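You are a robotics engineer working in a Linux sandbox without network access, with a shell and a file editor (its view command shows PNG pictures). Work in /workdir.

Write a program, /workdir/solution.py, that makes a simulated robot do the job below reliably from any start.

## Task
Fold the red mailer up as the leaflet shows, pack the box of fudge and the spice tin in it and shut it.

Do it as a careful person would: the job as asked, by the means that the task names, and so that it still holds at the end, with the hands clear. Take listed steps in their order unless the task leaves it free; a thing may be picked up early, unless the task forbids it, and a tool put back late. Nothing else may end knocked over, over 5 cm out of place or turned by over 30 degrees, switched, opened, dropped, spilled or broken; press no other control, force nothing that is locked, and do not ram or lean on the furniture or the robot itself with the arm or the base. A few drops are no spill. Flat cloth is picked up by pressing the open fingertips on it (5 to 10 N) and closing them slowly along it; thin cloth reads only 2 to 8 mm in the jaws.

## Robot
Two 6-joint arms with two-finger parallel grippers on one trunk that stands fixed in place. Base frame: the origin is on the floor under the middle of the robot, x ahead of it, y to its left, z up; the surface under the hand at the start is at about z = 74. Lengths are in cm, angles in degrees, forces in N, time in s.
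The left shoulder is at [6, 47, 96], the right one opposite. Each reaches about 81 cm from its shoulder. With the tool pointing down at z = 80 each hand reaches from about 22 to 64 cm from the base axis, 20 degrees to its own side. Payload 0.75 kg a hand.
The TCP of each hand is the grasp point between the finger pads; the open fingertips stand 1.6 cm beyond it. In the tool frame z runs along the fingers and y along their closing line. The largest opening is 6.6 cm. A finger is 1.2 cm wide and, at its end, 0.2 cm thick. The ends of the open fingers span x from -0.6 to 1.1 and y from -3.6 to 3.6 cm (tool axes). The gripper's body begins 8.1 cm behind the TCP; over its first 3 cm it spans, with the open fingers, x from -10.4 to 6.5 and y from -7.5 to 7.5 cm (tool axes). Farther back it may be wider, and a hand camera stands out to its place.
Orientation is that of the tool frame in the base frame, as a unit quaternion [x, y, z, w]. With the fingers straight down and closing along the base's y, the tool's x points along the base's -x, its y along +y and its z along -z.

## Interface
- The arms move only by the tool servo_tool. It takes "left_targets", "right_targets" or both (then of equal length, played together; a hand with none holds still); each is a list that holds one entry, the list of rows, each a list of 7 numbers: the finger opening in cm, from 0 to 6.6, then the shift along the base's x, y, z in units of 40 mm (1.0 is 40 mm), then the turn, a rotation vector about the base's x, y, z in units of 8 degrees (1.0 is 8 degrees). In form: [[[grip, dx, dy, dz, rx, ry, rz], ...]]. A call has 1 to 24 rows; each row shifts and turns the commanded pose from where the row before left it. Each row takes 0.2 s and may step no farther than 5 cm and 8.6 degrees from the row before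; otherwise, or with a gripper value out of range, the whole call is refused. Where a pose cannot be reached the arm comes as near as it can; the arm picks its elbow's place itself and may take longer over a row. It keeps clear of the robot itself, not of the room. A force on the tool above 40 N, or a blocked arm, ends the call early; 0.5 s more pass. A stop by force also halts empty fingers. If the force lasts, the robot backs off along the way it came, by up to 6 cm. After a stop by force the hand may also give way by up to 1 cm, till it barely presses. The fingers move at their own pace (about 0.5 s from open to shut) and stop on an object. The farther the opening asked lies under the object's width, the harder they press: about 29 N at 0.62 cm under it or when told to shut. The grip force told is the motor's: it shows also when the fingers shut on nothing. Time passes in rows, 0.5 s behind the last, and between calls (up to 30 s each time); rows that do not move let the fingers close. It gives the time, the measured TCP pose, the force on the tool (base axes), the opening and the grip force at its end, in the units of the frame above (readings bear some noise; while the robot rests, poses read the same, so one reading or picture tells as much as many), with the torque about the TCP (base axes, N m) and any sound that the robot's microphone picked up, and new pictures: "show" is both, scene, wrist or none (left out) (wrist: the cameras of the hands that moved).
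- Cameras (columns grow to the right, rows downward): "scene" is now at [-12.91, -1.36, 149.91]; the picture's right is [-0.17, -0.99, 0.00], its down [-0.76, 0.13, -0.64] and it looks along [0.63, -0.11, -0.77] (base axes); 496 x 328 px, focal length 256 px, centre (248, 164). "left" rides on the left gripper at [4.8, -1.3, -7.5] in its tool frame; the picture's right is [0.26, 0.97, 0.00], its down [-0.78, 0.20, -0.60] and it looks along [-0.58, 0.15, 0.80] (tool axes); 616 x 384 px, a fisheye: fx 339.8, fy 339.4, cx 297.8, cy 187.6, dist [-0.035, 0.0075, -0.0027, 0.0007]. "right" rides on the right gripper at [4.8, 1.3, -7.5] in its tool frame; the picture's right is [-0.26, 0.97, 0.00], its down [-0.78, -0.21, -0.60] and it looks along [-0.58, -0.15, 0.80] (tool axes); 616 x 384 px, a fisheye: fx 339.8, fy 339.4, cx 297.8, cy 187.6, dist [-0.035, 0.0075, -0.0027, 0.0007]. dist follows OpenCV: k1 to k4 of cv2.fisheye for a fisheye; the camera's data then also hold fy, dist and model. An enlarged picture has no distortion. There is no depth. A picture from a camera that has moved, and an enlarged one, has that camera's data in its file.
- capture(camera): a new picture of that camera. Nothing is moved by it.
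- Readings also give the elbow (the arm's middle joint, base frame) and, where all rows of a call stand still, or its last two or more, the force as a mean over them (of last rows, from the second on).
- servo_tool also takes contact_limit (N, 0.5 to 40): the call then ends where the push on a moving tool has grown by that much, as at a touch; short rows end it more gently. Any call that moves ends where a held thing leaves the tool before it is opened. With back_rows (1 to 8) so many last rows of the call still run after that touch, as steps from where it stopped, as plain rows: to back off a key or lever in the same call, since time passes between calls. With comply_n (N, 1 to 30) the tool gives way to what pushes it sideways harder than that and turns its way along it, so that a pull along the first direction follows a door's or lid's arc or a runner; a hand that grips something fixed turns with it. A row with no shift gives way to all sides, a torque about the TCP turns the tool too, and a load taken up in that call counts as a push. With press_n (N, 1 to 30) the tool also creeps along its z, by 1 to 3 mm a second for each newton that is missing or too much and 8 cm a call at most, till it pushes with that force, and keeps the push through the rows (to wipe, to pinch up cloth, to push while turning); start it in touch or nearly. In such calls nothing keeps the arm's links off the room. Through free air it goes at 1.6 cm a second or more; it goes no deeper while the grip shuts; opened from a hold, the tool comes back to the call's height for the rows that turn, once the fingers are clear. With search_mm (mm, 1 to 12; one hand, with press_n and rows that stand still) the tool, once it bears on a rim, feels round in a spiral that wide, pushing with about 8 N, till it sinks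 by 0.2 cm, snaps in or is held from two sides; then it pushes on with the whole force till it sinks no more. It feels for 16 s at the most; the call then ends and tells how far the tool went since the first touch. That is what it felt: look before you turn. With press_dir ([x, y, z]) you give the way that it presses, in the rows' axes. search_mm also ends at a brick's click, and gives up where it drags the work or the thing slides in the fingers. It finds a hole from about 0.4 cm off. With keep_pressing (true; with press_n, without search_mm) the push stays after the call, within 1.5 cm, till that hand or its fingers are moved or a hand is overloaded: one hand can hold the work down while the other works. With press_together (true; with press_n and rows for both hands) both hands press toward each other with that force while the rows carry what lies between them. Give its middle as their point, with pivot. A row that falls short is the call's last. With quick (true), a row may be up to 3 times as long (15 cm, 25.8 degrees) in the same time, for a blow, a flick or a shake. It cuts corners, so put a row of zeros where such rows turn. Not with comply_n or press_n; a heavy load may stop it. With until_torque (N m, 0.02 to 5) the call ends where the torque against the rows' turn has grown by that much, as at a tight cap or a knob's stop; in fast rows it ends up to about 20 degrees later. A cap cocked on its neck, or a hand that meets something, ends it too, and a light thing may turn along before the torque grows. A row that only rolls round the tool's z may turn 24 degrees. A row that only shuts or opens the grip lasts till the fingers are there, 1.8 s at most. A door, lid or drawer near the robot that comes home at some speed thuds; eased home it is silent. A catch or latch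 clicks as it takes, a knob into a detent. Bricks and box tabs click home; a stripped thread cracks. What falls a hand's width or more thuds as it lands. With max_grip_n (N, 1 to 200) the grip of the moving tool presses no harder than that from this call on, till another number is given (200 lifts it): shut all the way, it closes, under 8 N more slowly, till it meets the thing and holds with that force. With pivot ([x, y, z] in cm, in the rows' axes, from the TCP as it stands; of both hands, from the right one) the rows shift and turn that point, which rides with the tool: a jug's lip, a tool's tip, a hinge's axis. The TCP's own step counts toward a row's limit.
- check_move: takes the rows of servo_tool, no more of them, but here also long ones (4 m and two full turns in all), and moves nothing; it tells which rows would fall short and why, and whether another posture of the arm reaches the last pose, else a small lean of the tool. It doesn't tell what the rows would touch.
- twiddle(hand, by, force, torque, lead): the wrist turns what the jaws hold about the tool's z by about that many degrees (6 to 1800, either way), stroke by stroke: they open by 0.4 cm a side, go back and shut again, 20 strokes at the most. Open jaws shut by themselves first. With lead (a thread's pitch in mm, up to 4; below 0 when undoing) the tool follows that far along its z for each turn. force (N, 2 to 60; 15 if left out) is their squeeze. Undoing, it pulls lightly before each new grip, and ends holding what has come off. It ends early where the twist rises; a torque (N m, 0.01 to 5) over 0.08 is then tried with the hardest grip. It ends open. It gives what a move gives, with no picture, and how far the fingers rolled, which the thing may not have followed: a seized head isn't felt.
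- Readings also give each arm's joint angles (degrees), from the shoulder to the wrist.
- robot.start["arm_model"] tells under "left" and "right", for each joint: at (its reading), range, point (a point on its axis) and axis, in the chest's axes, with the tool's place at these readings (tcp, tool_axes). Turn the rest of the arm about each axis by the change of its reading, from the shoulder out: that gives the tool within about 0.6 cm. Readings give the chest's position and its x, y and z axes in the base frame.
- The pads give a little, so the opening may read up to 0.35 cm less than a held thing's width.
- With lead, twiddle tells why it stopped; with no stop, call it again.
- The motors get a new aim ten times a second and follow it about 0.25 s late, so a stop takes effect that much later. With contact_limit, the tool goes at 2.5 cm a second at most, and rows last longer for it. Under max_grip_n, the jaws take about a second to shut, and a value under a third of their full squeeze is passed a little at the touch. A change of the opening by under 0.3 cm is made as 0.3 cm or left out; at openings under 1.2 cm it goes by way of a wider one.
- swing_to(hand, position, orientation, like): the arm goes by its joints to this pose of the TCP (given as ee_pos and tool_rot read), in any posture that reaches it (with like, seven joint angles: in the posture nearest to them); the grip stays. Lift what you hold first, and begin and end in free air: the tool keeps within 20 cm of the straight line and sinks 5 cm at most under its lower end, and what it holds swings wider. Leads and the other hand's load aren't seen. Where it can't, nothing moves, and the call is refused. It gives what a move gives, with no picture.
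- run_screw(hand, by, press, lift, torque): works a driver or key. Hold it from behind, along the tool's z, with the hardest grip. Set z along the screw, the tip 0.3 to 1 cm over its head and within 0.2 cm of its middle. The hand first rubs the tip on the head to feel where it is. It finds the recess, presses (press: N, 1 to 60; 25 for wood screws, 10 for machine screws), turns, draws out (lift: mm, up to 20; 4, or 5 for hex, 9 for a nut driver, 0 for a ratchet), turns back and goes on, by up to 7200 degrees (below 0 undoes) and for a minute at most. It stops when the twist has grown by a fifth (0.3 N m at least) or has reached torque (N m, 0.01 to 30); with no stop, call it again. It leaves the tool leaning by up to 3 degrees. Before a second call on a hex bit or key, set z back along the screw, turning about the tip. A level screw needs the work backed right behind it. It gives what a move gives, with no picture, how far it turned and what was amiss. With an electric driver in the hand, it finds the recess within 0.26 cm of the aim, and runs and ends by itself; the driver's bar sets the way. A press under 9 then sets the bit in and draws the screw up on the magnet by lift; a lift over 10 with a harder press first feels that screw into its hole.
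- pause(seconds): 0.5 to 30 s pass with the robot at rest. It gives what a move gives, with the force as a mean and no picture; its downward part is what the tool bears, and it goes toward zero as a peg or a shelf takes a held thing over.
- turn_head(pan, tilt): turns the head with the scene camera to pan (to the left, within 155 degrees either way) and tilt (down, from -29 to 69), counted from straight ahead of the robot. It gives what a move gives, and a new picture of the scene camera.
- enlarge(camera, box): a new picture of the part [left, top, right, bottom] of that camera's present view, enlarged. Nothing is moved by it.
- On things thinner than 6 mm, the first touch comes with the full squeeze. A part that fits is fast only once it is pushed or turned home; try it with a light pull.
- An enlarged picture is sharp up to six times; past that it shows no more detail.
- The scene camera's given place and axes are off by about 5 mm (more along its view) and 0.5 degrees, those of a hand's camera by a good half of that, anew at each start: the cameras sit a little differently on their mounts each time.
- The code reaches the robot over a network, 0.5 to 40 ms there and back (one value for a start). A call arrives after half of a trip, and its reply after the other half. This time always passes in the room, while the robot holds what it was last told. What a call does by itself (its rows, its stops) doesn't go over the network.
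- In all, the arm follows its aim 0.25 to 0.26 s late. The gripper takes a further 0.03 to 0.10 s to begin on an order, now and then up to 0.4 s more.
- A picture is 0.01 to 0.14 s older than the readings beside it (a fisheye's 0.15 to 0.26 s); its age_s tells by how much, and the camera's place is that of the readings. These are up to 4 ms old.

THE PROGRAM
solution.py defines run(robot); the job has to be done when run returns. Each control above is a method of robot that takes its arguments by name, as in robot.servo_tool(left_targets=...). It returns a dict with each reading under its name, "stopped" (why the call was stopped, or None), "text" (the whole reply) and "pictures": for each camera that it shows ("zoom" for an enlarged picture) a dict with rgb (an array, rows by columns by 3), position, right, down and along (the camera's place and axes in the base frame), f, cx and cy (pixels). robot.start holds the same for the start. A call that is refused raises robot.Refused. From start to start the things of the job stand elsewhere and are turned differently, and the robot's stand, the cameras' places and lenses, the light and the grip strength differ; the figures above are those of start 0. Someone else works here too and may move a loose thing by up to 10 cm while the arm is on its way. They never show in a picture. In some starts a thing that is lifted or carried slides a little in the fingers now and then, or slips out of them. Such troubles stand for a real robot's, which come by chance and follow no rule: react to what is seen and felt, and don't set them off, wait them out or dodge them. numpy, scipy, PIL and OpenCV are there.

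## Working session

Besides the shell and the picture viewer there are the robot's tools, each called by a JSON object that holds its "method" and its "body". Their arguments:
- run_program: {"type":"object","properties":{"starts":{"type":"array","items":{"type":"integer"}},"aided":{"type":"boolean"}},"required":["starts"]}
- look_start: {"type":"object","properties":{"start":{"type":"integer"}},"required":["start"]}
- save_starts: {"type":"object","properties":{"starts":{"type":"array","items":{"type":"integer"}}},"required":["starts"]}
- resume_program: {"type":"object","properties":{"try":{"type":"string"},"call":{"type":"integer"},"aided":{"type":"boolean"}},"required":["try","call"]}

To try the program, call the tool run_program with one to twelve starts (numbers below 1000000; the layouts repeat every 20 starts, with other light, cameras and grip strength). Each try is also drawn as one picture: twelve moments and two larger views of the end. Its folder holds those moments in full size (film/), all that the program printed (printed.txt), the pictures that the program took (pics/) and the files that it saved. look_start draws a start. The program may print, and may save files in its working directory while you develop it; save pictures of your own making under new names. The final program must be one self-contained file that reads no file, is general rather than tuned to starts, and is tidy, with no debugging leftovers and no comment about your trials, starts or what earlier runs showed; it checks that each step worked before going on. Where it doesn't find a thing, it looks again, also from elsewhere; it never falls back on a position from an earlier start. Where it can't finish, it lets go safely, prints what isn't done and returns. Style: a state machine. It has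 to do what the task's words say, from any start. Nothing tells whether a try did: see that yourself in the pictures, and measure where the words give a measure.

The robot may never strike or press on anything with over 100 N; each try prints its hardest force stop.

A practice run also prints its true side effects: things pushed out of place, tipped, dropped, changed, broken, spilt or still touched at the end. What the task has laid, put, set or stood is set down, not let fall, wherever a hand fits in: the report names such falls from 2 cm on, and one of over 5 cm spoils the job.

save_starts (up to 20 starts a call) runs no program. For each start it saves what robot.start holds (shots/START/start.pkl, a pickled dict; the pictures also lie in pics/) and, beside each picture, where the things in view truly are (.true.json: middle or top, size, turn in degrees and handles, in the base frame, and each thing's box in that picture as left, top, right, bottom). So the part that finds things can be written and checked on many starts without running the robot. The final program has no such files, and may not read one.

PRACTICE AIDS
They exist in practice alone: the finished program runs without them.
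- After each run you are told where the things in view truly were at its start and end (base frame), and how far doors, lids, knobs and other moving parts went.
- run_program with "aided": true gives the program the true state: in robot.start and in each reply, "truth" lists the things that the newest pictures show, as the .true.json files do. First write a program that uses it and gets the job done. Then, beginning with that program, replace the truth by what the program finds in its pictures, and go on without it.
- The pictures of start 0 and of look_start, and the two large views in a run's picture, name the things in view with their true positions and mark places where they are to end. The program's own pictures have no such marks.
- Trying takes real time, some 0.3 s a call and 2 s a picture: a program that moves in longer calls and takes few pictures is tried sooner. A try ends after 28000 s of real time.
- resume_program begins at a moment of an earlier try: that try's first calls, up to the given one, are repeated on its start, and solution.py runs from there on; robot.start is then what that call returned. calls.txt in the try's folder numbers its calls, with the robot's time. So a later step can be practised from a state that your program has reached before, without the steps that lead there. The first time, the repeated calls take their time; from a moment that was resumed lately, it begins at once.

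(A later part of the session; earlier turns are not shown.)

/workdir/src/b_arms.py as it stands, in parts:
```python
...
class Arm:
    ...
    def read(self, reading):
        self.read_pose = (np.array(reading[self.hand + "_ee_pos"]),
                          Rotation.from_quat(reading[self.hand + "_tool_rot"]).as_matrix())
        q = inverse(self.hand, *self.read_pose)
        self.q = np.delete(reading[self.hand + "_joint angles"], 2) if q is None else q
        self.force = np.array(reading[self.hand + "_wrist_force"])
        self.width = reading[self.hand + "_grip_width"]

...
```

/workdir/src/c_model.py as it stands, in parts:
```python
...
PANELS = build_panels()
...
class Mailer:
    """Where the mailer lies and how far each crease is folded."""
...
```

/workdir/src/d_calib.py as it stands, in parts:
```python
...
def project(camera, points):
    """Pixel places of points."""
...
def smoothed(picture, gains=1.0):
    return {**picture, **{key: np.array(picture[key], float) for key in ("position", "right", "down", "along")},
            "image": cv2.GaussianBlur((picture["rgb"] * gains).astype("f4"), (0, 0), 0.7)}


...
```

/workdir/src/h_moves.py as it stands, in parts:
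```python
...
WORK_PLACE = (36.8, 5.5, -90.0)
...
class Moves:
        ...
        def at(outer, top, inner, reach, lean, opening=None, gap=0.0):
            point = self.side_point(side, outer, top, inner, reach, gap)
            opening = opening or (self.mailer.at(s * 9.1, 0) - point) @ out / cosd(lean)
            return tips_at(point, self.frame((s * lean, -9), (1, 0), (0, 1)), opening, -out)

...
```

```bash
cd /workdir; for f in dev/aid.py dev/aid2.py dev/e10.py dev/e20.py dev/watchdog.py dev/fake.py dev/fk.sh dev/fk2.py dev/off.py dev/l.sh; do echo "=== $f"; cat $f; done
```

```text
=== dev/aid.py

# ---- development aids
import os, pickle, json
np.set_printoptions(precision=2, suppress=True, linewidth=220)
NUM=int(os.getcwd().split('start')[-1].split('_')[0]) if 'start' in os.getcwd() else 0
NAMES={'front wall':'front','back wall':'back','lid':'lid','tuck flap':'flap'}
for _w,_s in (('left','L'),('right','R')):
    for _a,_b in (('back ear','back ear'),('front ear','front ear'),('outer wall','outer'),('wall top','top'),('inner wall','inner'),('lid wing','wing')): NAMES[f'{_w} {_a}']=f'{_b} {_s}'
def truth(r): return {NAMES.get(t['name'].replace('red mailer ',''),t['name']):t for t in r.get('truth',[])}
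def true_mailer(r):
    T=truth(r); m=T['red mailer']; return Mailer(*m['centre'][:2],m['yaw'],{n:t['now'] for n,t in T.items() if 'now' in t})
SEEN={}
def f1(v,n=1): return '('+' '.join(f'{x:.{n}f}' for x in np.atleast_1d(v))+')'
def report(r,tag=''):
    T=truth(r); o=tag
    if 'red mailer' in T:
        m=T['red mailer']; M=(*m['centre'],m['yaw'],m['tilt'])
        if SEEN.get('M')!=M: o+=f" || M={M}"; SEEN['M']=M
    for n in sorted(T):
        if 'now' in T[n] and abs(T[n]['now']-SEEN.get(n,0))>0.6: o+=f" | {n} {T[n]['now']}"; SEEN[n]=T[n]['now']
    print(o)
def say(rig,tag='',hands=HANDS):
    o=f"{tag} t={rig.time}"
    for h in hands:
        a=rig[h]; p=a.tips
        if np.linalg.norm(p-SEEN.get(h,0))>0.12 or abs(a.width-SEEN.get(h+'g',0))>0.15:
            o+=f" | {h[0]} {f1(p-[0,0,TABLE],2)} e{f1(a.pose[0]-a.target[0],2)} F{f1(a.force,0)} g{a.width:.2f}"; SEEN[h]=p; SEEN[h+'g']=a.width
    return o
=== dev/aid2.py

def true_angles(self,r):
    T=truth(r); self.T=T; A={n:t['now'] for n,t in T.items() if 'now' in t}
    self.mailer.angles.update({n:(a if abs(a)>0.3 else 0.0) for n,a in A.items()})
def _note(self,tag,pic=()):
    o=say(self.rig,tag); self.eyes.zoom(self.mailer.at(0,4,3),17); report(self.rig.reply,o); true_angles(self,self.rig.reply)
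    for h in pic: self.eyes.hand(h); true_angles(self,self.rig.reply)
_look=Moves.look
def _look2(self,*hands,**k):
    old=self.mailer; m=_look(self,*hands,**k); sh,cnt=self.eyes.last; T=truth(self.rig.reply).get('red mailer',{})
    print(f"   look {hands} -> {m.x:.2f} {m.y:.2f} {m.yaw:.1f} moved {m.x-old.x:.2f} {m.y-old.y:.2f} {m.yaw-old.yaw:.1f} n={cnt}",*[s for s in sh[1:]],{n:round(float(m.angles[n]),1) for n in k.get('loose') or {}},'true',T.get('centre'),T.get('yaw'))
    return m
Moves.note=_note; Moves.look=_look2
def begin(robot):
    rig=Rig(robot) if robot.start['t']==0 else None; f=f'/workdir/dev/state/{NUM}.pkl'
    if rig:
        J=Job(rig); J.mailer=J.eyes.calibrate(true_mailer(robot.start)); os.makedirs('/workdir/dev/state',exist_ok=True)
        print('calibrated',[(rig[h].zero,rig[h].base) for h in HANDS],J.mailer.x,J.mailer.y,J.mailer.yaw)
        return rig,J
    S=pickle.load(open(f'/workdir/dev/state/{NUM}_{robot.start["t"]:.1f}.pkl','rb'))
    rig=Rig(robot); rig.reply={**robot.start,'pictures':{'scene':S['head']}}; J=Job(rig); J.eyes.shift=S['shift']
    for h in HANDS:
        for k,v in S['arms'][h].items(): setattr(rig[h],k,v)
        rig[h].read(robot.start); rig[h].goal=rig[h].q.copy(); rig[h].learn()
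    J.mailer=Mailer(*S['mailer']); J.__dict__.update(S.get('extra',{})); CALLS[0]=S['calls']
    return rig,J
CALLS=[0]
def mark(J,tag):
    rig=J.rig; m=J.mailer; rig.call('pause',seconds=0.5); t=rig.reply['t']; print('#### MARK',tag,'t',t,'call',CALLS[0])
    S=dict(head={k:v for k,v in J.eyes.head.items() if k!='image'},shift=J.eyes.shift,mailer=(m.x,m.y,m.yaw,m.angles),calls=CALLS[0],
           arms={h:{k:getattr(rig[h],k) for k in ('zero','base','tool','mount','grip','lag')} for h in HANDS},
           extra={k:v for k,v in J.__dict__.items() if isinstance(v,(int,float,str,dict,list,tuple,np.ndarray)) and k!='T'})
    for dt in (-0.1,0,0.1): pickle.dump(S,open(f'/workdir/dev/state/{NUM}_{t+dt:.1f}.pkl','wb'))
_call=Rig.call
def _logged(self,tool,**a):
    r=_call(self,tool,**a); CALLS[0]+=1
    odd=[l for l in r.get('text','').split('\n') if l.strip() and not any(l.startswith(k) for k in ('t:','left_','right_','chest','head','left joints','right joints','picture','stops so far')) and 'it has an f, cx' not in l and l.strip()!='taken']
    if odd or globals().get('VERBOSE'):
        hs=[h for h in HANDS if h+'_targets' in a]
        print(f"   [{tool} t={r.get('t')} rows={len(a[hs[0]+'_targets'][0]) if hs else 0}]",*[f"{h[0]} tips={self[h].tips} F={self[h].force} g={self[h].width}" for h in hs],*['\n      >> '+l[:400] for l in odd])
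    return r
Rig.call=_logged
=== dev/e10.py

WALL=3500; VERBOSE=0
def place(J):
    for k in range(3):
        m=J.mailer
        if np.hypot(m.x-WORK_PLACE[0],m.y-WORK_PLACE[1])<1.0 and abs(wrap(m.yaw-WORK_PLACE[2]))<4: break
        J.slide_blank(Mailer(*WORK_PLACE)); J.withdraw(*HANDS); J.note('slid')
        t=J.T['red mailer']; J.mailer=Mailer(*t['centre'][:2],t['yaw']); J.look(slack=1.2)
def front(J):
    J.hold_base('right',(4.5,3.3),J.frame((28,0),(0,1),(-1,0))); J.look()
    J.pry('left',Fold('front',(3.5,-5.4),(0,-1),6.5,(1,0),(-8,-9),OPEN,12.5))
    J.crease('left',Fold('front',(-2.8,-5.4),(0,-1),6.5,(1,0),(-10,-7),OPEN,9),149,30); J.note('front',['left']); J.look()
def ear(J,side):
    s=SIDES[side]; hand=HAND_OF[side]
    J.crease(hand,Fold('back ear '+side,(s*8.48,7.2),(s,0),4.97,(0,-1),(13*s,0),3.2,8),171,3); J.note('back ear '+side,[hand]); J.look()
def front_ears(J):
    P=J.plan_front_ears(); print(P)
    J.pinch_front_wall('L',P['L']); J.note('wall held'); J.rise('right'); J.look()
    J.fold_front_ear('R',P['R'])
    J.release_front_wall('L',P['L']); J.look()
    J.fold_front_ear('L',P['L'])
    J.look(); J.carry(HANDS,Mailer(34.5,5.0,-90)); J.note('carried'); J.release_front_wall('R',P['R']); J.note('front ear R'); J.release_front_wall('L',P['L']); J.note('front ear L'); J.look(slack=1.2)
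def swap(J,*a):
    J.withdraw(*HANDS); J.hold_base(*a); J.look()
def back(J):
    J.rise(*HANDS); J.look(); J.raise_back_wall()
    J.clamp_ears('R'); J.note('clamped',['right'])
def side(J,side):
    h=HAND_OF[side]
    J.let_go(h); J.note('released')
    J.look(); J.raise_side(side); J.look()
def side2(J):
    J.rig.line('left',moved(J.rig['left'].target,0,1.6)); J.clamp('left'); J.note('held'); side(J,'R')
STEPS=[('placed',place),('front',front),('front ears',front_ears),
  ('ear R',lambda J:(swap(J,'left',(-4.0,2.0),J.frame((-14,-10),(1,0),(0,1))),ear(J,'R'))),
  ('ear L',lambda J:(swap(J,'right',(2.9,0.7),J.frame((11,-15),(1,0),(0,1))),ear(J,'L'))),('back',back),
  ('side L',lambda J:side(J,'L')),('roll L',lambda J:J.roll_side('L')),('side R',side2),('roll R',lambda J:J.roll_side('R'))]
def run(robot):
    rig,J=begin(robot)
    for k in range(getattr(J,'done',0),len(STEPS)):
        STEPS[k][1](J); J.done=k+1; mark(J,STEPS[k][0])
=== dev/e20.py
exec(open('/workdir/dev/e10.py').read().split('def run(')[0])
WALL=5000
def tabs(J):
    J.rig.line('right',moved(J.rig['right'].pose,0,1.2)); J.let_go('left',height=84); J.note('L off'); J.seat_wall('R',J.rig.clicks); J.let_go('right',height=84); J.note('free'); J.withdraw(*HANDS); J.look(slack=1.5,loose={'lid':5,'back':3}); J.note('box')
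def pack(J,goods):
    if NUM==58: J.eyes.gains=dict(scene=np.array([1.06,1.13,1.19]),left=np.array([.88,.93,.98]),right=GR)
    things={}
    for g in (FUDGE,TIN):
        if g is goods or goods is FUDGE:
            things[g]=J.sight(g,(45,-12),22); print(g.name,things[g] and (things[g].p,things[g].yaw),J.T.get(g.name,{}).get('centre'))
    hand,item,pitch=J.plan_grasp(things[goods],['right'],[t for g,t in things.items() if g is not goods and t]); print('plan',hand,item.yaw,pitch)
    held=J.pick(hand,item,pitch); J.pack(hand,held); J.withdraw(hand); J.look(slack=1.2,loose={'lid':5,'back':3}); J.note('in')
def wings(J):
    J.hold_lid('L'); J.look(loose={'lid':5,'back':3}); J.fold_wing('R',True)
    J.leave_lid('L',((-1.8,2.0,4.0),(8.0,2.0,4.0))); J.look(loose={'lid':5,'back':3}); J.fold_wing('L',False); J.look(loose={'lid':5,'back':3})
def flap(J):
    J.fold_flap(); J.leave_lid('R',(*SWEEP[8:3:-1],(7,3,5.0))); J.look(loose={'lid':5,'back':3}); J.hold_wall_top()
def shut(J):
    J.lower_lid(); J.withdraw('right'); J.look(loose={'lid':8}); J.press_lid(); J.withdraw(*HANDS); J.look(loose={'lid':8}); J.rig.call('pause',seconds=20); J.note('end')
GR=np.array([.92,.98,1.02])
STEPS+=[('tabs',tabs),('fudge',lambda J:pack(J,FUDGE)),('tin',lambda J:pack(J,TIN)),('wings',wings),('flap',flap),('shut',shut)]
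_report=report
def report(r,tag=''):
    T=truth(r)
    for n in ('box of fudge','spice tin'):
        if n in T:
            M=(*T[n]['centre'],T[n].get('yaw'),T[n].get('tilt'))
            if SEEN.get(n)!=M: tag+=f' || {n[-3:]}={M}'; SEEN[n]=M
    _report(r,tag)
def run(robot):
    rig,J=begin(robot); J.note('begin')
    for k in range(getattr(J,'done',0),len(STEPS)):
        STEPS[k][1](J); J.done=k+1; mark(J,STEPS[k][0])
=== dev/watchdog.py

# ---- development watchdog
import signal, faulthandler, sys, traceback
_run=run
def run(robot):
    real=sys.stdout; sys.stdout=open('log.txt','w',buffering=1)
    limit=globals().get('WALL',900)
    def boom(*a): raise TimeoutError('wall limit')
    try:
        signal.signal(signal.SIGALRM,boom); signal.alarm(limit)
    except ValueError: print('no alarm')
    try: faulthandler.dump_traceback_later(limit+90,exit=True,file=open('hang.txt','w'))
    except Exception as e: print('no faulthandler',e)
    try: _run(robot)
    except BaseException: traceback.print_exc(file=sys.stdout)
    finally:
        signal.alarm(0); faulthandler.cancel_dump_traceback_later()
        if 'finish' in globals(): finish()
    sys.stdout.close(); sys.stdout=real
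=== dev/fake.py
# kinematic stand-in for the robot, to catch reach and clearance errors offline
import sys
src=open('/workdir/solution.py').read().split('# ---- development watchdog')[0]
exec(src)
class Fake:
    def __init__(s,num):
        s.start=pickle.load(open(f'/workdir/shots/{num}/start.pkl','rb')); s.t=0; s.r={k:v for k,v in s.start.items() if k!='pictures'}; s.n=0; s.trace=[]
        s.pose={h:(np.array(s.r[h+'_ee_pos']),Rotation.from_quat(s.r[h+'_tool_rot']).as_matrix()) for h in HANDS}
        s.mingap=9; s.minplat=9; s.near={}
    def reply(s):
        for h in HANDS: s.r[h+'_ee_pos']=list(s.pose[h][0]); s.r[h+'_tool_rot']=list(Rotation.from_matrix(s.pose[h][1]).as_quat())
        s.n+=1; return {**s.r,'t':round(s.t,1),'stopped':None,'text':''}
    def servo_tool(s,left_targets=None,right_targets=None,**kw):
        T={'left':left_targets,'right':right_targets}; n=len((left_targets or right_targets)[0]); assert n<=24
        for k in range(n):
            for h in HANDS:
                if T[h]:
                    r=np.array(T[h][0][k]); assert np.linalg.norm(r[1:4])*4<5 and np.linalg.norm(r[4:])*8<8.6 and 0<=r[0]<=6.6,r
                    s.pose[h]=(s.pose[h][0]+4*r[1:4],from_rotvec(8*r[4:])@s.pose[h][1]); s.r[h+'_grip_width']=r[0]
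                    if kw.get('press_n') and k==0: s.pose[h]=(s.pose[h][0]+(0.5 if n in (6,9,7,12,10) and not np.any(r[1:]) else 0)*np.array(kw['press_dir']),s.pose[h][1])
            P=[(*s.pose[h],s.r[h+'_grip_width']) for h in HANDS]; s.mingap=min(s.mingap,hands_gap(*P)); s.minplat=min(s.minplat,*map(platform_gap,P))
            if JOB:
                for nm,(R,t) in JOB[0].mailer.panel_poses().items():
                    if R[2,2]<0.9:
                        for h,p in zip(HANDS,P):
                            if not T[h]: continue
                            d=distance_to_hand(GRID[nm]@R.T+t,p)-CARD/2
                            if d<0.6: s.near[h[0]+':'+nm]=round(min(d,s.near.get(h[0]+':'+nm,9)),1)
        s.t+=0.2*n+0.5; return s.reply()
    def pause(s,seconds): s.t+=seconds; return s.reply()
JOB=[]
def grid(o):
    o=np.array(o,'f4'); g=np.stack(np.meshgrid(*[np.linspace(a,b,2+int((b-a)/0.5)) for a,b in zip(o.min(0),o.max(0))]),-1).reshape(-1,2)
    return np.array([[*p,0] for p in g if cv2.pointPolygonTest(o,(float(p[0]),float(p[1])),True)>-0.01])
GRID={n:grid(p[3]) for n,p in PANELS.items()}
STICTION[:]=0
sag=lambda h,q: np.zeros(6)
NUM=int(sys.argv[1]); fake=Fake(NUM)
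def begin(robot):
    rig=Rig(robot); J=Job(rig); T=json.load(open(f'/workdir/shots/{NUM}/pics/000_scene.true.json')); T=T if isinstance(T,list) else T['things']
    J.mailer=true_mailer({'truth':T}) if len(sys.argv)<3 else Mailer(*WORK_PLACE); J.T=truth({'truth':T}); JOB.append(J); return rig,J
def fnote(self,tag='',*a,**k):
    print(tag,'t',round(fake.t,1),'calls',fake.n,'gap',round(fake.mingap,1),'plat',round(fake.minplat,1),*[f1(self.rig[h].q,0) for h in HANDS],fake.near or ''); fake.near={}; fake.mingap=fake.minplat=9
    if tag=='slid': self.mailer=Mailer(*WORK_PLACE); self.T={'red mailer':{'centre':WORK_PLACE[:2],'yaw':-90}}
    A=self.mailer.angles; L=sys._getframe(1).f_locals
    if tag=='let go': A[L['fold'].name.replace('inner','top')]=15.0
    if tag=='side raised': A['outer '+L['side']]=50.0; A['top '+L['side']]=55.0; A['inner '+L['side']]=13.0
    if tag=='front': A['front']=80.0
    if tag.startswith('back ear'): A[tag]=91.0
    if tag.startswith('front ear '): A[tag]=91.0; A['front']=80.0
    if tag=='wall held': A['front']=85.0
    if tag=='pinched': A['front ear '+L['side']]=172.0
    if tag=='back wall': A['back']=L['goal']
    if tag=='upright': A['outer '+L['side']]=90.0
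    if tag=='down': A['top '+L['side']]=95.0; A['inner '+L['side']]=55.0; A['outer '+L['side']]=90.0
    if tag=='rolled': A['top '+L['side']]=A['inner '+L['side']]=90.0
    A.update(globals().get('FAKE_ANGLES',{}).get(tag,{}))
    return self.mailer
Moves.note=fnote
def flift(self,hand,fold,last,force):
    first=max(0,self.edge_angle(fold))
    self.rig.line(hand,*[self.finger_at(fold,a,0,min(1.2,fold.length*sind(first)-0.3)*(first>0)) for a in np.linspace(first,last,4)]); self.note('lifted'); return True
Moves.lift_edge=flift
Moves.look=lambda self,*a,**k: self.mailer
mark=lambda J,t: None
Rig.call=_call
run(fake)
=== dev/fk.sh
#!/bin/bash
cd /workdir; python3 dev/fake.py "$@" > /tmp/fk.txt 2>&1; grep -v -e '^      [ga]' /tmp/fk.txt | sed -e 's/calls [0-9]* //' -e 's/([-0-9 ]*) ([-0-9 ]*)//' | cut -c1-200 | grep -e '{' -e Trouble -e Error -e 'gap -\?[01]\.' -e 'plat -\?[01]\.'; tail -1 /tmp/fk.txt | cut -c1-100
=== dev/fk2.py
# kinematic stand-in for the late steps
import sys
sys.argv=['x','0','x']
src=open('/workdir/dev/fake.py').read().replace('\nrun(fake)','')
exec(src)
rig,J=begin(fake)
X=eval(os.environ.get('M','(33.1,2.3,-89)'))
J.mailer=Mailer(*X,{n:90.0 for n in PANELS if n.split()[0] in ('front','back','outer','top','inner')})
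J.withdraw(*HANDS)
ITEMS={FUDGE:Item.lying(FUDGE,47.1,-17.2,-16),TIN:Item.lying(TIN,53.7,-12.4,0)}
Job.sight=lambda s,g,*a: ITEMS[g]
Job.sight_from=lambda s,h,i,r: i
Job.holds=lambda *a: True
Job.in_hand=lambda s,h,held: held
Eyes.hand=lambda *a: None
_fn=Moves.note
def fn(self,tag='',*a):
    L=sys._getframe(1).f_locals; A=self.mailer.angles
    _fn(self,tag+' ')
    if tag=='wing pinched': A['wing '+L['side']]=172.0
    if tag=='lid left' and A['wing '+L['side']]>100: A['wing '+L['side']]=97.0
    if tag=='flap': A['flap']=114.0
    if tag=='lowering': A['lid']=L['angles'][-1]
    if tag=='shutting': A['lid']=90.0; A['flap']=90.0
Moves.note=fn
for name,f in STEPS[-5:]: print('==',name); f(J)
=== dev/off.py
# offline helper: Moves on a nominal robot
import glob,pickle,itertools,sys,json
exec(''.join(open(f).read() for f in sorted(glob.glob('/workdir/src/[a-y]_*.py'))))
np.set_printoptions(precision=2,suppress=True,linewidth=200)
class R0: start=pickle.load(open('/workdir/shots/0/start.pkl','rb'))
rig=Rig(R0); J=Job(rig); J.mailer=Mailer(*WORK_PLACE)
import PIL.Image
def load_pic(path):
    d=json.load(open(path+'.json')); d['rgb']=np.array(PIL.Image.open(path+'.png').convert('RGB')); return d
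def load_state(name):
    S=pickle.load(open(f'/workdir/dev/state/{name}.pkl','rb'))
    for h in HANDS:
        for k,v in S['arms'][h].items(): setattr(rig[h],k,v)
    J.mailer=Mailer(*S['mailer']); J.eyes.shift=S['shift']; return S
def hand_cam(path,hand,gains=1.0):
    "camera with the arm's calibration applied; the tool pose is got back from the picture's camera pose"
    pic=smoothed(load_pic(path),gains); ref=in_axes(smoothed(R0.start['pictures'][hand]),*rig0[hand].read_pose)
    A=lambda c: np.column_stack([c[k] for k in ('right','down','along')])
    R=A(pic)@A(ref).T; p=pic['position']-R@ref['position']; q=inverse(hand,p,R); rig[hand].q=q
    return rig[hand].camera(pic,q)
rig0=Rig(R0)
def show_fit(c,item,doubt,out='/tmp/m.png',zoom=1.6):
    global find_edges
    fe=find_edges; last={}
    def spy(cam,*a):
        r=fe(cam,*a); last['r']=r; last['c']=cam; print(len(r[0]),'of',len(a[0]),end='; '); return r
    find_edges=spy; f=fit_item(c,item,doubt); find_edges=fe
    im=cv2.resize(np.clip(last['c']['image'],0,255).astype(np.uint8)[...,::-1].copy(),None,fx=zoom,fy=zoom)
    for it,col in ((item,(255,0,0)),(f,(0,255,255))):
        if it:
            for x in project(c,it.p+it.silhouette(c['position'])[0]@it.R.T): cv2.circle(im,tuple(((x+.5)*zoom).astype(int).tolist()),1,col,-1)
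    for x in last['r'][1]: cv2.circle(im,tuple(((x+.5)*zoom).astype(int).tolist()),2,(0,0,255),-1)
    cv2.imwrite(out,im); print(f and (f.p,f.yaw)); return f
=== dev/l.sh
#!/bin/bash
# l.sh RUNDIR [from-mark]: log without noise
f=/workdir/runs/$1/log.txt
if [ -n "$2" ]; then sed -n "/MARK $2/,\$p" $f; else cat $f; fi | grep -v -e '^  File' -e '^ t=[0-9.]*$' -e '^    [a-zA-Z~^(]' -e '^     *[~^]' -e '^      risen' | cut -c1-${W:-260}
```

View /workdir/start0/pics/000_scene.png

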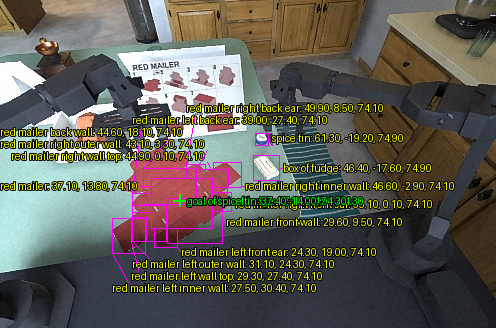

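```bash
cd /workdir; cat dev/top.py dev/mont.py dev/t_sight.py; ls shots/0 shots/0/pics; cat shots/0/pics/000_scene.true.json | head -c 2500; ls runs/044_start58 runs/044_start58/film
```

```text
import glob
tiles=[]
for s in range(20):
    st=pickle.load(open(f'/workdir/shots/{s}/start.pkl','rb')); pic=st['pictures']['scene']
    T=json.load(open(f'/workdir/shots/{s}/pics/000_scene.true.json')); T=T if isinstance(T,list) else T.get('things',T); T={t['name']:t for t in T}
    k=3.0; xs=np.arange(90,5,-1/k); ys=np.arange(60,-45,-1/k); X,Y=np.meshgrid(xs,ys,indexing='ij')
    xy=project(pic,np.stack([X,Y,np.full_like(X,74)],-1)); im=cv2.remap(pic['rgb'][...,::-1].copy(),xy[...,0].astype('f4'),xy[...,1].astype('f4'),cv2.INTER_CUBIC)
    px=lambda p:(int((60-p[1])*k),int((90-p[0])*k))
    m=T['red mailer']; M=Rz(m['yaw'])[:2,:2]
    for n,p in PANELS.items(): cv2.polylines(im,[np.array([px(m['centre'][:2]+M@q) for q in np.array(p[3])])],True,(0,255,255),1)
    for h in SIDE: cv2.circle(im,px(SHOULDER[h]),int(60*k),(255,128,0),1)
    for n in ('box of fudge','spice tin'):
        if n in T: cv2.circle(im,px(T[n]['centre']),8,(255,0,255),1)
    cv2.line(im,px((5,0)),px((90,0)),(255,255,255),1)
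    cv2.putText(im,str(s),(3,15),0,0.6,(0,255,255),2); tiles.append(im)
    print(s,m['centre'][:2],m['yaw'],[(T[n]['centre'][:2],T[n]['yaw'],T[n]['size']) for n in ('box of fudge','spice tin') if n in T],m['size'])
cv2.imwrite('/tmp/top.png',np.vstack([np.hstack(tiles[i:i+5]) for i in range(0,20,5)]))
import sys,cv2,numpy as np,os
# usage: mont.py out cols scale files...
out=sys.argv[1]; cols=int(sys.argv[2]); sc=float(sys.argv[3]); fs=sys.argv[4:]
ims=[cv2.imread(f) for f in fs]
ims=[cv2.resize(i,None,fx=sc,fy=sc,interpolation=cv2.INTER_CUBIC if sc>1 else cv2.INTER_AREA) for i in ims]
H=max(i.shape[0] for i in ims); W=max(i.shape[1] for i in ims)
rows=(len(ims)+cols-1)//cols
M=np.zeros((rows*H,cols*W,3),np.uint8)
for k,(i,f) in enumerate(zip(ims,fs)):
    cv2.putText(i,os.path.basename(f)[:-4],(3,14),0,0.5,(0,255,255),1)
    M[k//cols*H:k//cols*H+i.shape[0],k%cols*W:k%cols*W+i.shape[1]]=i
cv2.imwrite(out,M)
exec(open('/workdir/dev/off.py').read())
import time
def things(n,c):
    T=json.load(open(f'/workdir/shots/{n}/pics/000_{c}.true.json')); T=T if isinstance(T,list) else T['things']; return {t['name']:t for t in T}
for n in range(20):
    S=pickle.load(open(f'/workdir/shots/{n}/start.pkl','rb')); T=things(n,'scene')|things(n,'right')
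    t0=time.time(); cam=smoothed(S['pictures']['scene']); m=find_blank(cam); t=T['red mailer']; t1=time.time()
    o=f"{n:2d} {t1-t0:.1f}s "+(f"{m.x-t['centre'][0]:5.1f} {m.y-t['centre'][1]:5.1f} {wrap(m.yaw-t['yaw']):4.0f}" if m else 'NONE')
    for c in ('scene','right'):
        g=table_gains(smoothed(S['pictures'][c]),m); cam=smoothed(S['pictures'][c],1.0 if g is None else g)
        for G in (FUDGE,TIN):
            it=find_item(cam,G); t=T.get(G.name)
            o+=' | '
            if it is None: o+='none             '; continue
            f=fit_item(cam,it,[1,1,0,0,0,8]); i=f or it
            o+=f"{i.p[0]-t['centre'][0]:5.1f} {i.p[1]-t['centre'][1]:5.1f} {wrap(i.yaw-t['yaw'],180)*(G is FUDGE):4.0f}{'f' if f else '-'}"
    print(o)
shots/0:
pics
start.pkl

shots/0/pics:
000_left.json
000_left.png
000_left.true.json
000_right.json
000_right.png
000_right.true.json
000_scene.json
000_scene.png
000_scene.true.json
{"time_s": 0.0, "things": [{"name": "red mailer", "centre": [37.1, 13.8, 74.1], "size": [17.6, 10.8, 0.3], "yaw": -60.0, "tilt": 0, "foot_top_z": [74.0, 74.3], "box": [151, 178, 212, 228]}, {"name": "box of fudge", "centre": [46.4, -17.6, 74.9], "size": [9.8, 5.2, 1.9], "yaw": 20.0, "tilt": 0, "foot_top_z": [74.0, 75.9], "box": [253, 155, 279, 180]}, {"name": "red mailer inside", "top": [37.4, 14.0, 74.3], "size": [13.2, 8.1], "yaw": -60.0}, {"name": "spice tin", "centre": [61.3, -19.2, 74.9], "size": [5.6, 5.6, 1.9], "yaw": -130.0, "tilt": 0, "foot_top_z": [74.0, 75.9], "box": [255, 133, 268, 145]}, {"name": "red mailer right inner wall", "centre": [46.6, -2.9, 74.1], "handles": [[47.8, -5.0, 74.1]], "moves": "turns", "axis": [-0.87, -0.5, 0.0], "pivot": [45.0, -0.1, 74.1], "now": 0.0, "shut_open": [90.0, 0.0], "box": [213, 162, 241, 187]}, {"name": "red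 mailer right front ear", "centre": [35.1, 0.1, 74.1], "handles": [[36.3, -1.3, 74.1]], "moves": "turns", "axis": [-0.87, -0.5, 0.0], "pivot": [33.7, 2.1, 74.1], "now": -0.0, "shut_open": [90.0, 0.0], "box": [212, 192, 231, 211]}, {"name": "red mailer right wall top", "centre": [44.9, 0.1, 74.1], "moves": "turns", "axis": [-0.87, -0.5, 0.0], "pivot": [44.7, 0.5, 74.1], "now": 0.0, "shut_open": [90.0, 0.0], "box": [211, 169, 228, 187]}, {"name": "red mailer front wall", "centre": [29.6, 9.5, 74.1], "moves": "turns", "axis": [-0.5, 0.87, 0.0], "pivot": [32.4, 11.1, 74.1], "now": 0.0, "shut_open": [90.0, 0.0], "box": [167, 198, 222, 243]}, {"name": "red mailer left front ear", "centre": [24.3, 19.0, 74.1], "handles": [[23.7, 20.7, 74.1]], "moves": "turns", "axis": [0.87, 0.5, 0.0], "pivot": [25.3, 16.8, 74.1], "now": -0.0, "shut_open": [90.0, 0.0], "box": [154, 228, 177, 247]}, {"name": "red mailer left outer wall", "centre": [31.1, 24.3, 74.1], "moves": "turns", "axis": [0.87, 0.5, 0.0], "pivot": [32.7, 21.4, 74.1], "now": -0.0, "shut_open": [90.0, 0.0], "box": [132, 205, 166, 241]}, {"name": "red mailer right outer wall", "centre": [43.1, 3.3, 74.1], "moves": "turns", "axis": [-0.87, -0.5, 0.0], "pivot": [41.5, 6.1, 74.1], "now": -0.0, "shut_open": [90.0, 0.0], "box": [196, 169, 227, 198]}, {"name": "red mailer left wall top", "centre": [29.3, 27.4, 74.1], "moves": "turns", "axis": [0.87, 0.5, 0.0], "pivot": [29.4, 27.1, 74.1], "now": 0.0, "shut_open": [90.0, 0.0], "box": [131, 217, 146, 241]}, {"name": "red mailer back wall", "centre": [44.6, 18.1, 74.1], "moves": "turns", "axis": [0.5, -0.87, 0.0], "pivotruns/044_start58:
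calls.txt
film
film.png
hang.txt
log.txt
pics
printed.txt
solution.py

runs/044_start58/film:
00_603s.png
01_635s.png
02_635s.png
03_671s.png
04_711s.png
05_711s.png
06_751s.png
07_751s.png
08_793s.png
09_835s.png
10_835s.png
11_861s.png
```

```bash
cd /workdir; cat > dev/top2.py <<'EOF'
exec(open('/workdir/dev/off.py').read())
tiles=[]
sel=[int(a) for a in sys.argv[1:]]
for s in sel:
    st=pickle.load(open(f'/workdir/shots/{s}/start.pkl','rb')); pic=smoothed(st['pictures']['scene'])
    T=json.load(open(f'/workdir/shots/{s}/pics/000_scene.true.json'))['things']; T={t['name']:t for t in T}
    k=3.3; xs=np.arange(92,10,-1/k); ys=np.arange(65,-50,-1/k); X,Y=np.meshgrid(xs,ys,indexing='ij')
    xy=project(pic,np.stack([X,Y,np.full_like(X,74)],-1)); im=cv2.remap(pic['rgb'][...,::-1].copy(),xy[...,0].astype('f4'),xy[...,1].astype('f4'),cv2.INTER_CUBIC)
    px=lambda p:(int((65-p[1])*k),int((92-p[0])*k))
    M=Mailer(*WORK_PLACE)
    for n,p in PANELS.items(): cv2.polylines(im,[np.array([px(M.at(*q)) for q in np.array(p[3])])],True,(0,255,255),1)
    for n in ('box of fudge','spice tin'):
        if n in T: cv2.circle(im,px(T[n]['centre']),8,(255,0,255),1)
    cv2.putText(im,str(s),(3,15),0,0.6,(0,255,255),2); tiles.append(im)
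    print(s,[n for n in T if not n.startswith('red mailer')], st.get('head pan, tilt'), np.round(pic['position'],1), pic['f'])
while len(tiles)%4: tiles.append(tiles[0]*0)
cv2.imwrite('/tmp/top.png',np.vstack([np.hstack(tiles[i:i+4]) for i in range(0,len(tiles),4)]))
EOF
python3 dev/top2.py $(seq 0 19)
```

```text
0 ['box of fudge', 'spice tin'] [-9.9, 50.2] [-12.9  -1.4 149.9] 256.4
1 ['box of fudge', 'spice tin'] [3.6, 50.8] [-12.9   0.5 149.8] 205.7
2 ['box of fudge', 'spice tin'] [-13.3, 51.1] [-12.8  -1.9 149.5] 210.1
3 ['box of fudge', 'spice tin'] [-2.8, 57.7] [-13.6  -0.4 148.9] 226.6
4 ['box of fudge', 'spice tin'] [-0.5, 51.1] [-12.9  -0.1 149.8] 203.4
5 ['box of fudge', 'spice tin'] [3.4, 51.5] [-12.9   0.5 149.7] 242.5
6 ['box of fudge', 'spice tin'] [17.5, 64.2] [-14.7   1.9 148.2] 245.7
7 ['box of fudge', 'spice tin'] [14.3, 50.0] [-13.   2. 150.] 192.7
8 ['box of fudge', 'spice tin'] [-12.0, 61.0] [-14.1  -1.4 148.5] 237.0
9 ['box of fudge', 'spice tin'] [9.2, 58.5] [-13.8   1.1 148.8] 257.8
10 ['box of fudge', 'spice tin'] [9.4, 47.3] [-12.4   1.4 150. ] 223.7
11 ['box of fudge', 'spice tin'] [-19.0, 57.6] [-14.   -2.3 148.9] 228.3
12 ['box of fudge', 'spice tin'] [-8.3, 48.6] [-12.7  -1.2 150.1] 209.9
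13 ['box of fudge', 'spice tin'] [-6.3, 58.3] [-13.7  -0.8 148.8] 246.0
14 ['box of fudge', 'spice tin'] [-11.9, 54.5] [-13.4  -1.5 149.3] 225.7
15 ['box of fudge', 'spice tin'] [11.2, 46.8] [-12.6   1.6 150.4] 247.2
16 ['box of fudge', 'spice tin'] [7.3, 50.7] [-12.9   1.  149.8] 191.7
17 ['box of fudge', 'spice tin'] [1.3, 47.1] [-12.5   0.2 150.4] 203.0
18 ['box of fudge', 'spice tin'] [6.8, 61.3] [-14.1   0.8 148.5] 190.6
19 ['box of fudge', 'spice tin'] [-10.7, 66.5] [-14.8  -1.1 147.9] 196.2
```

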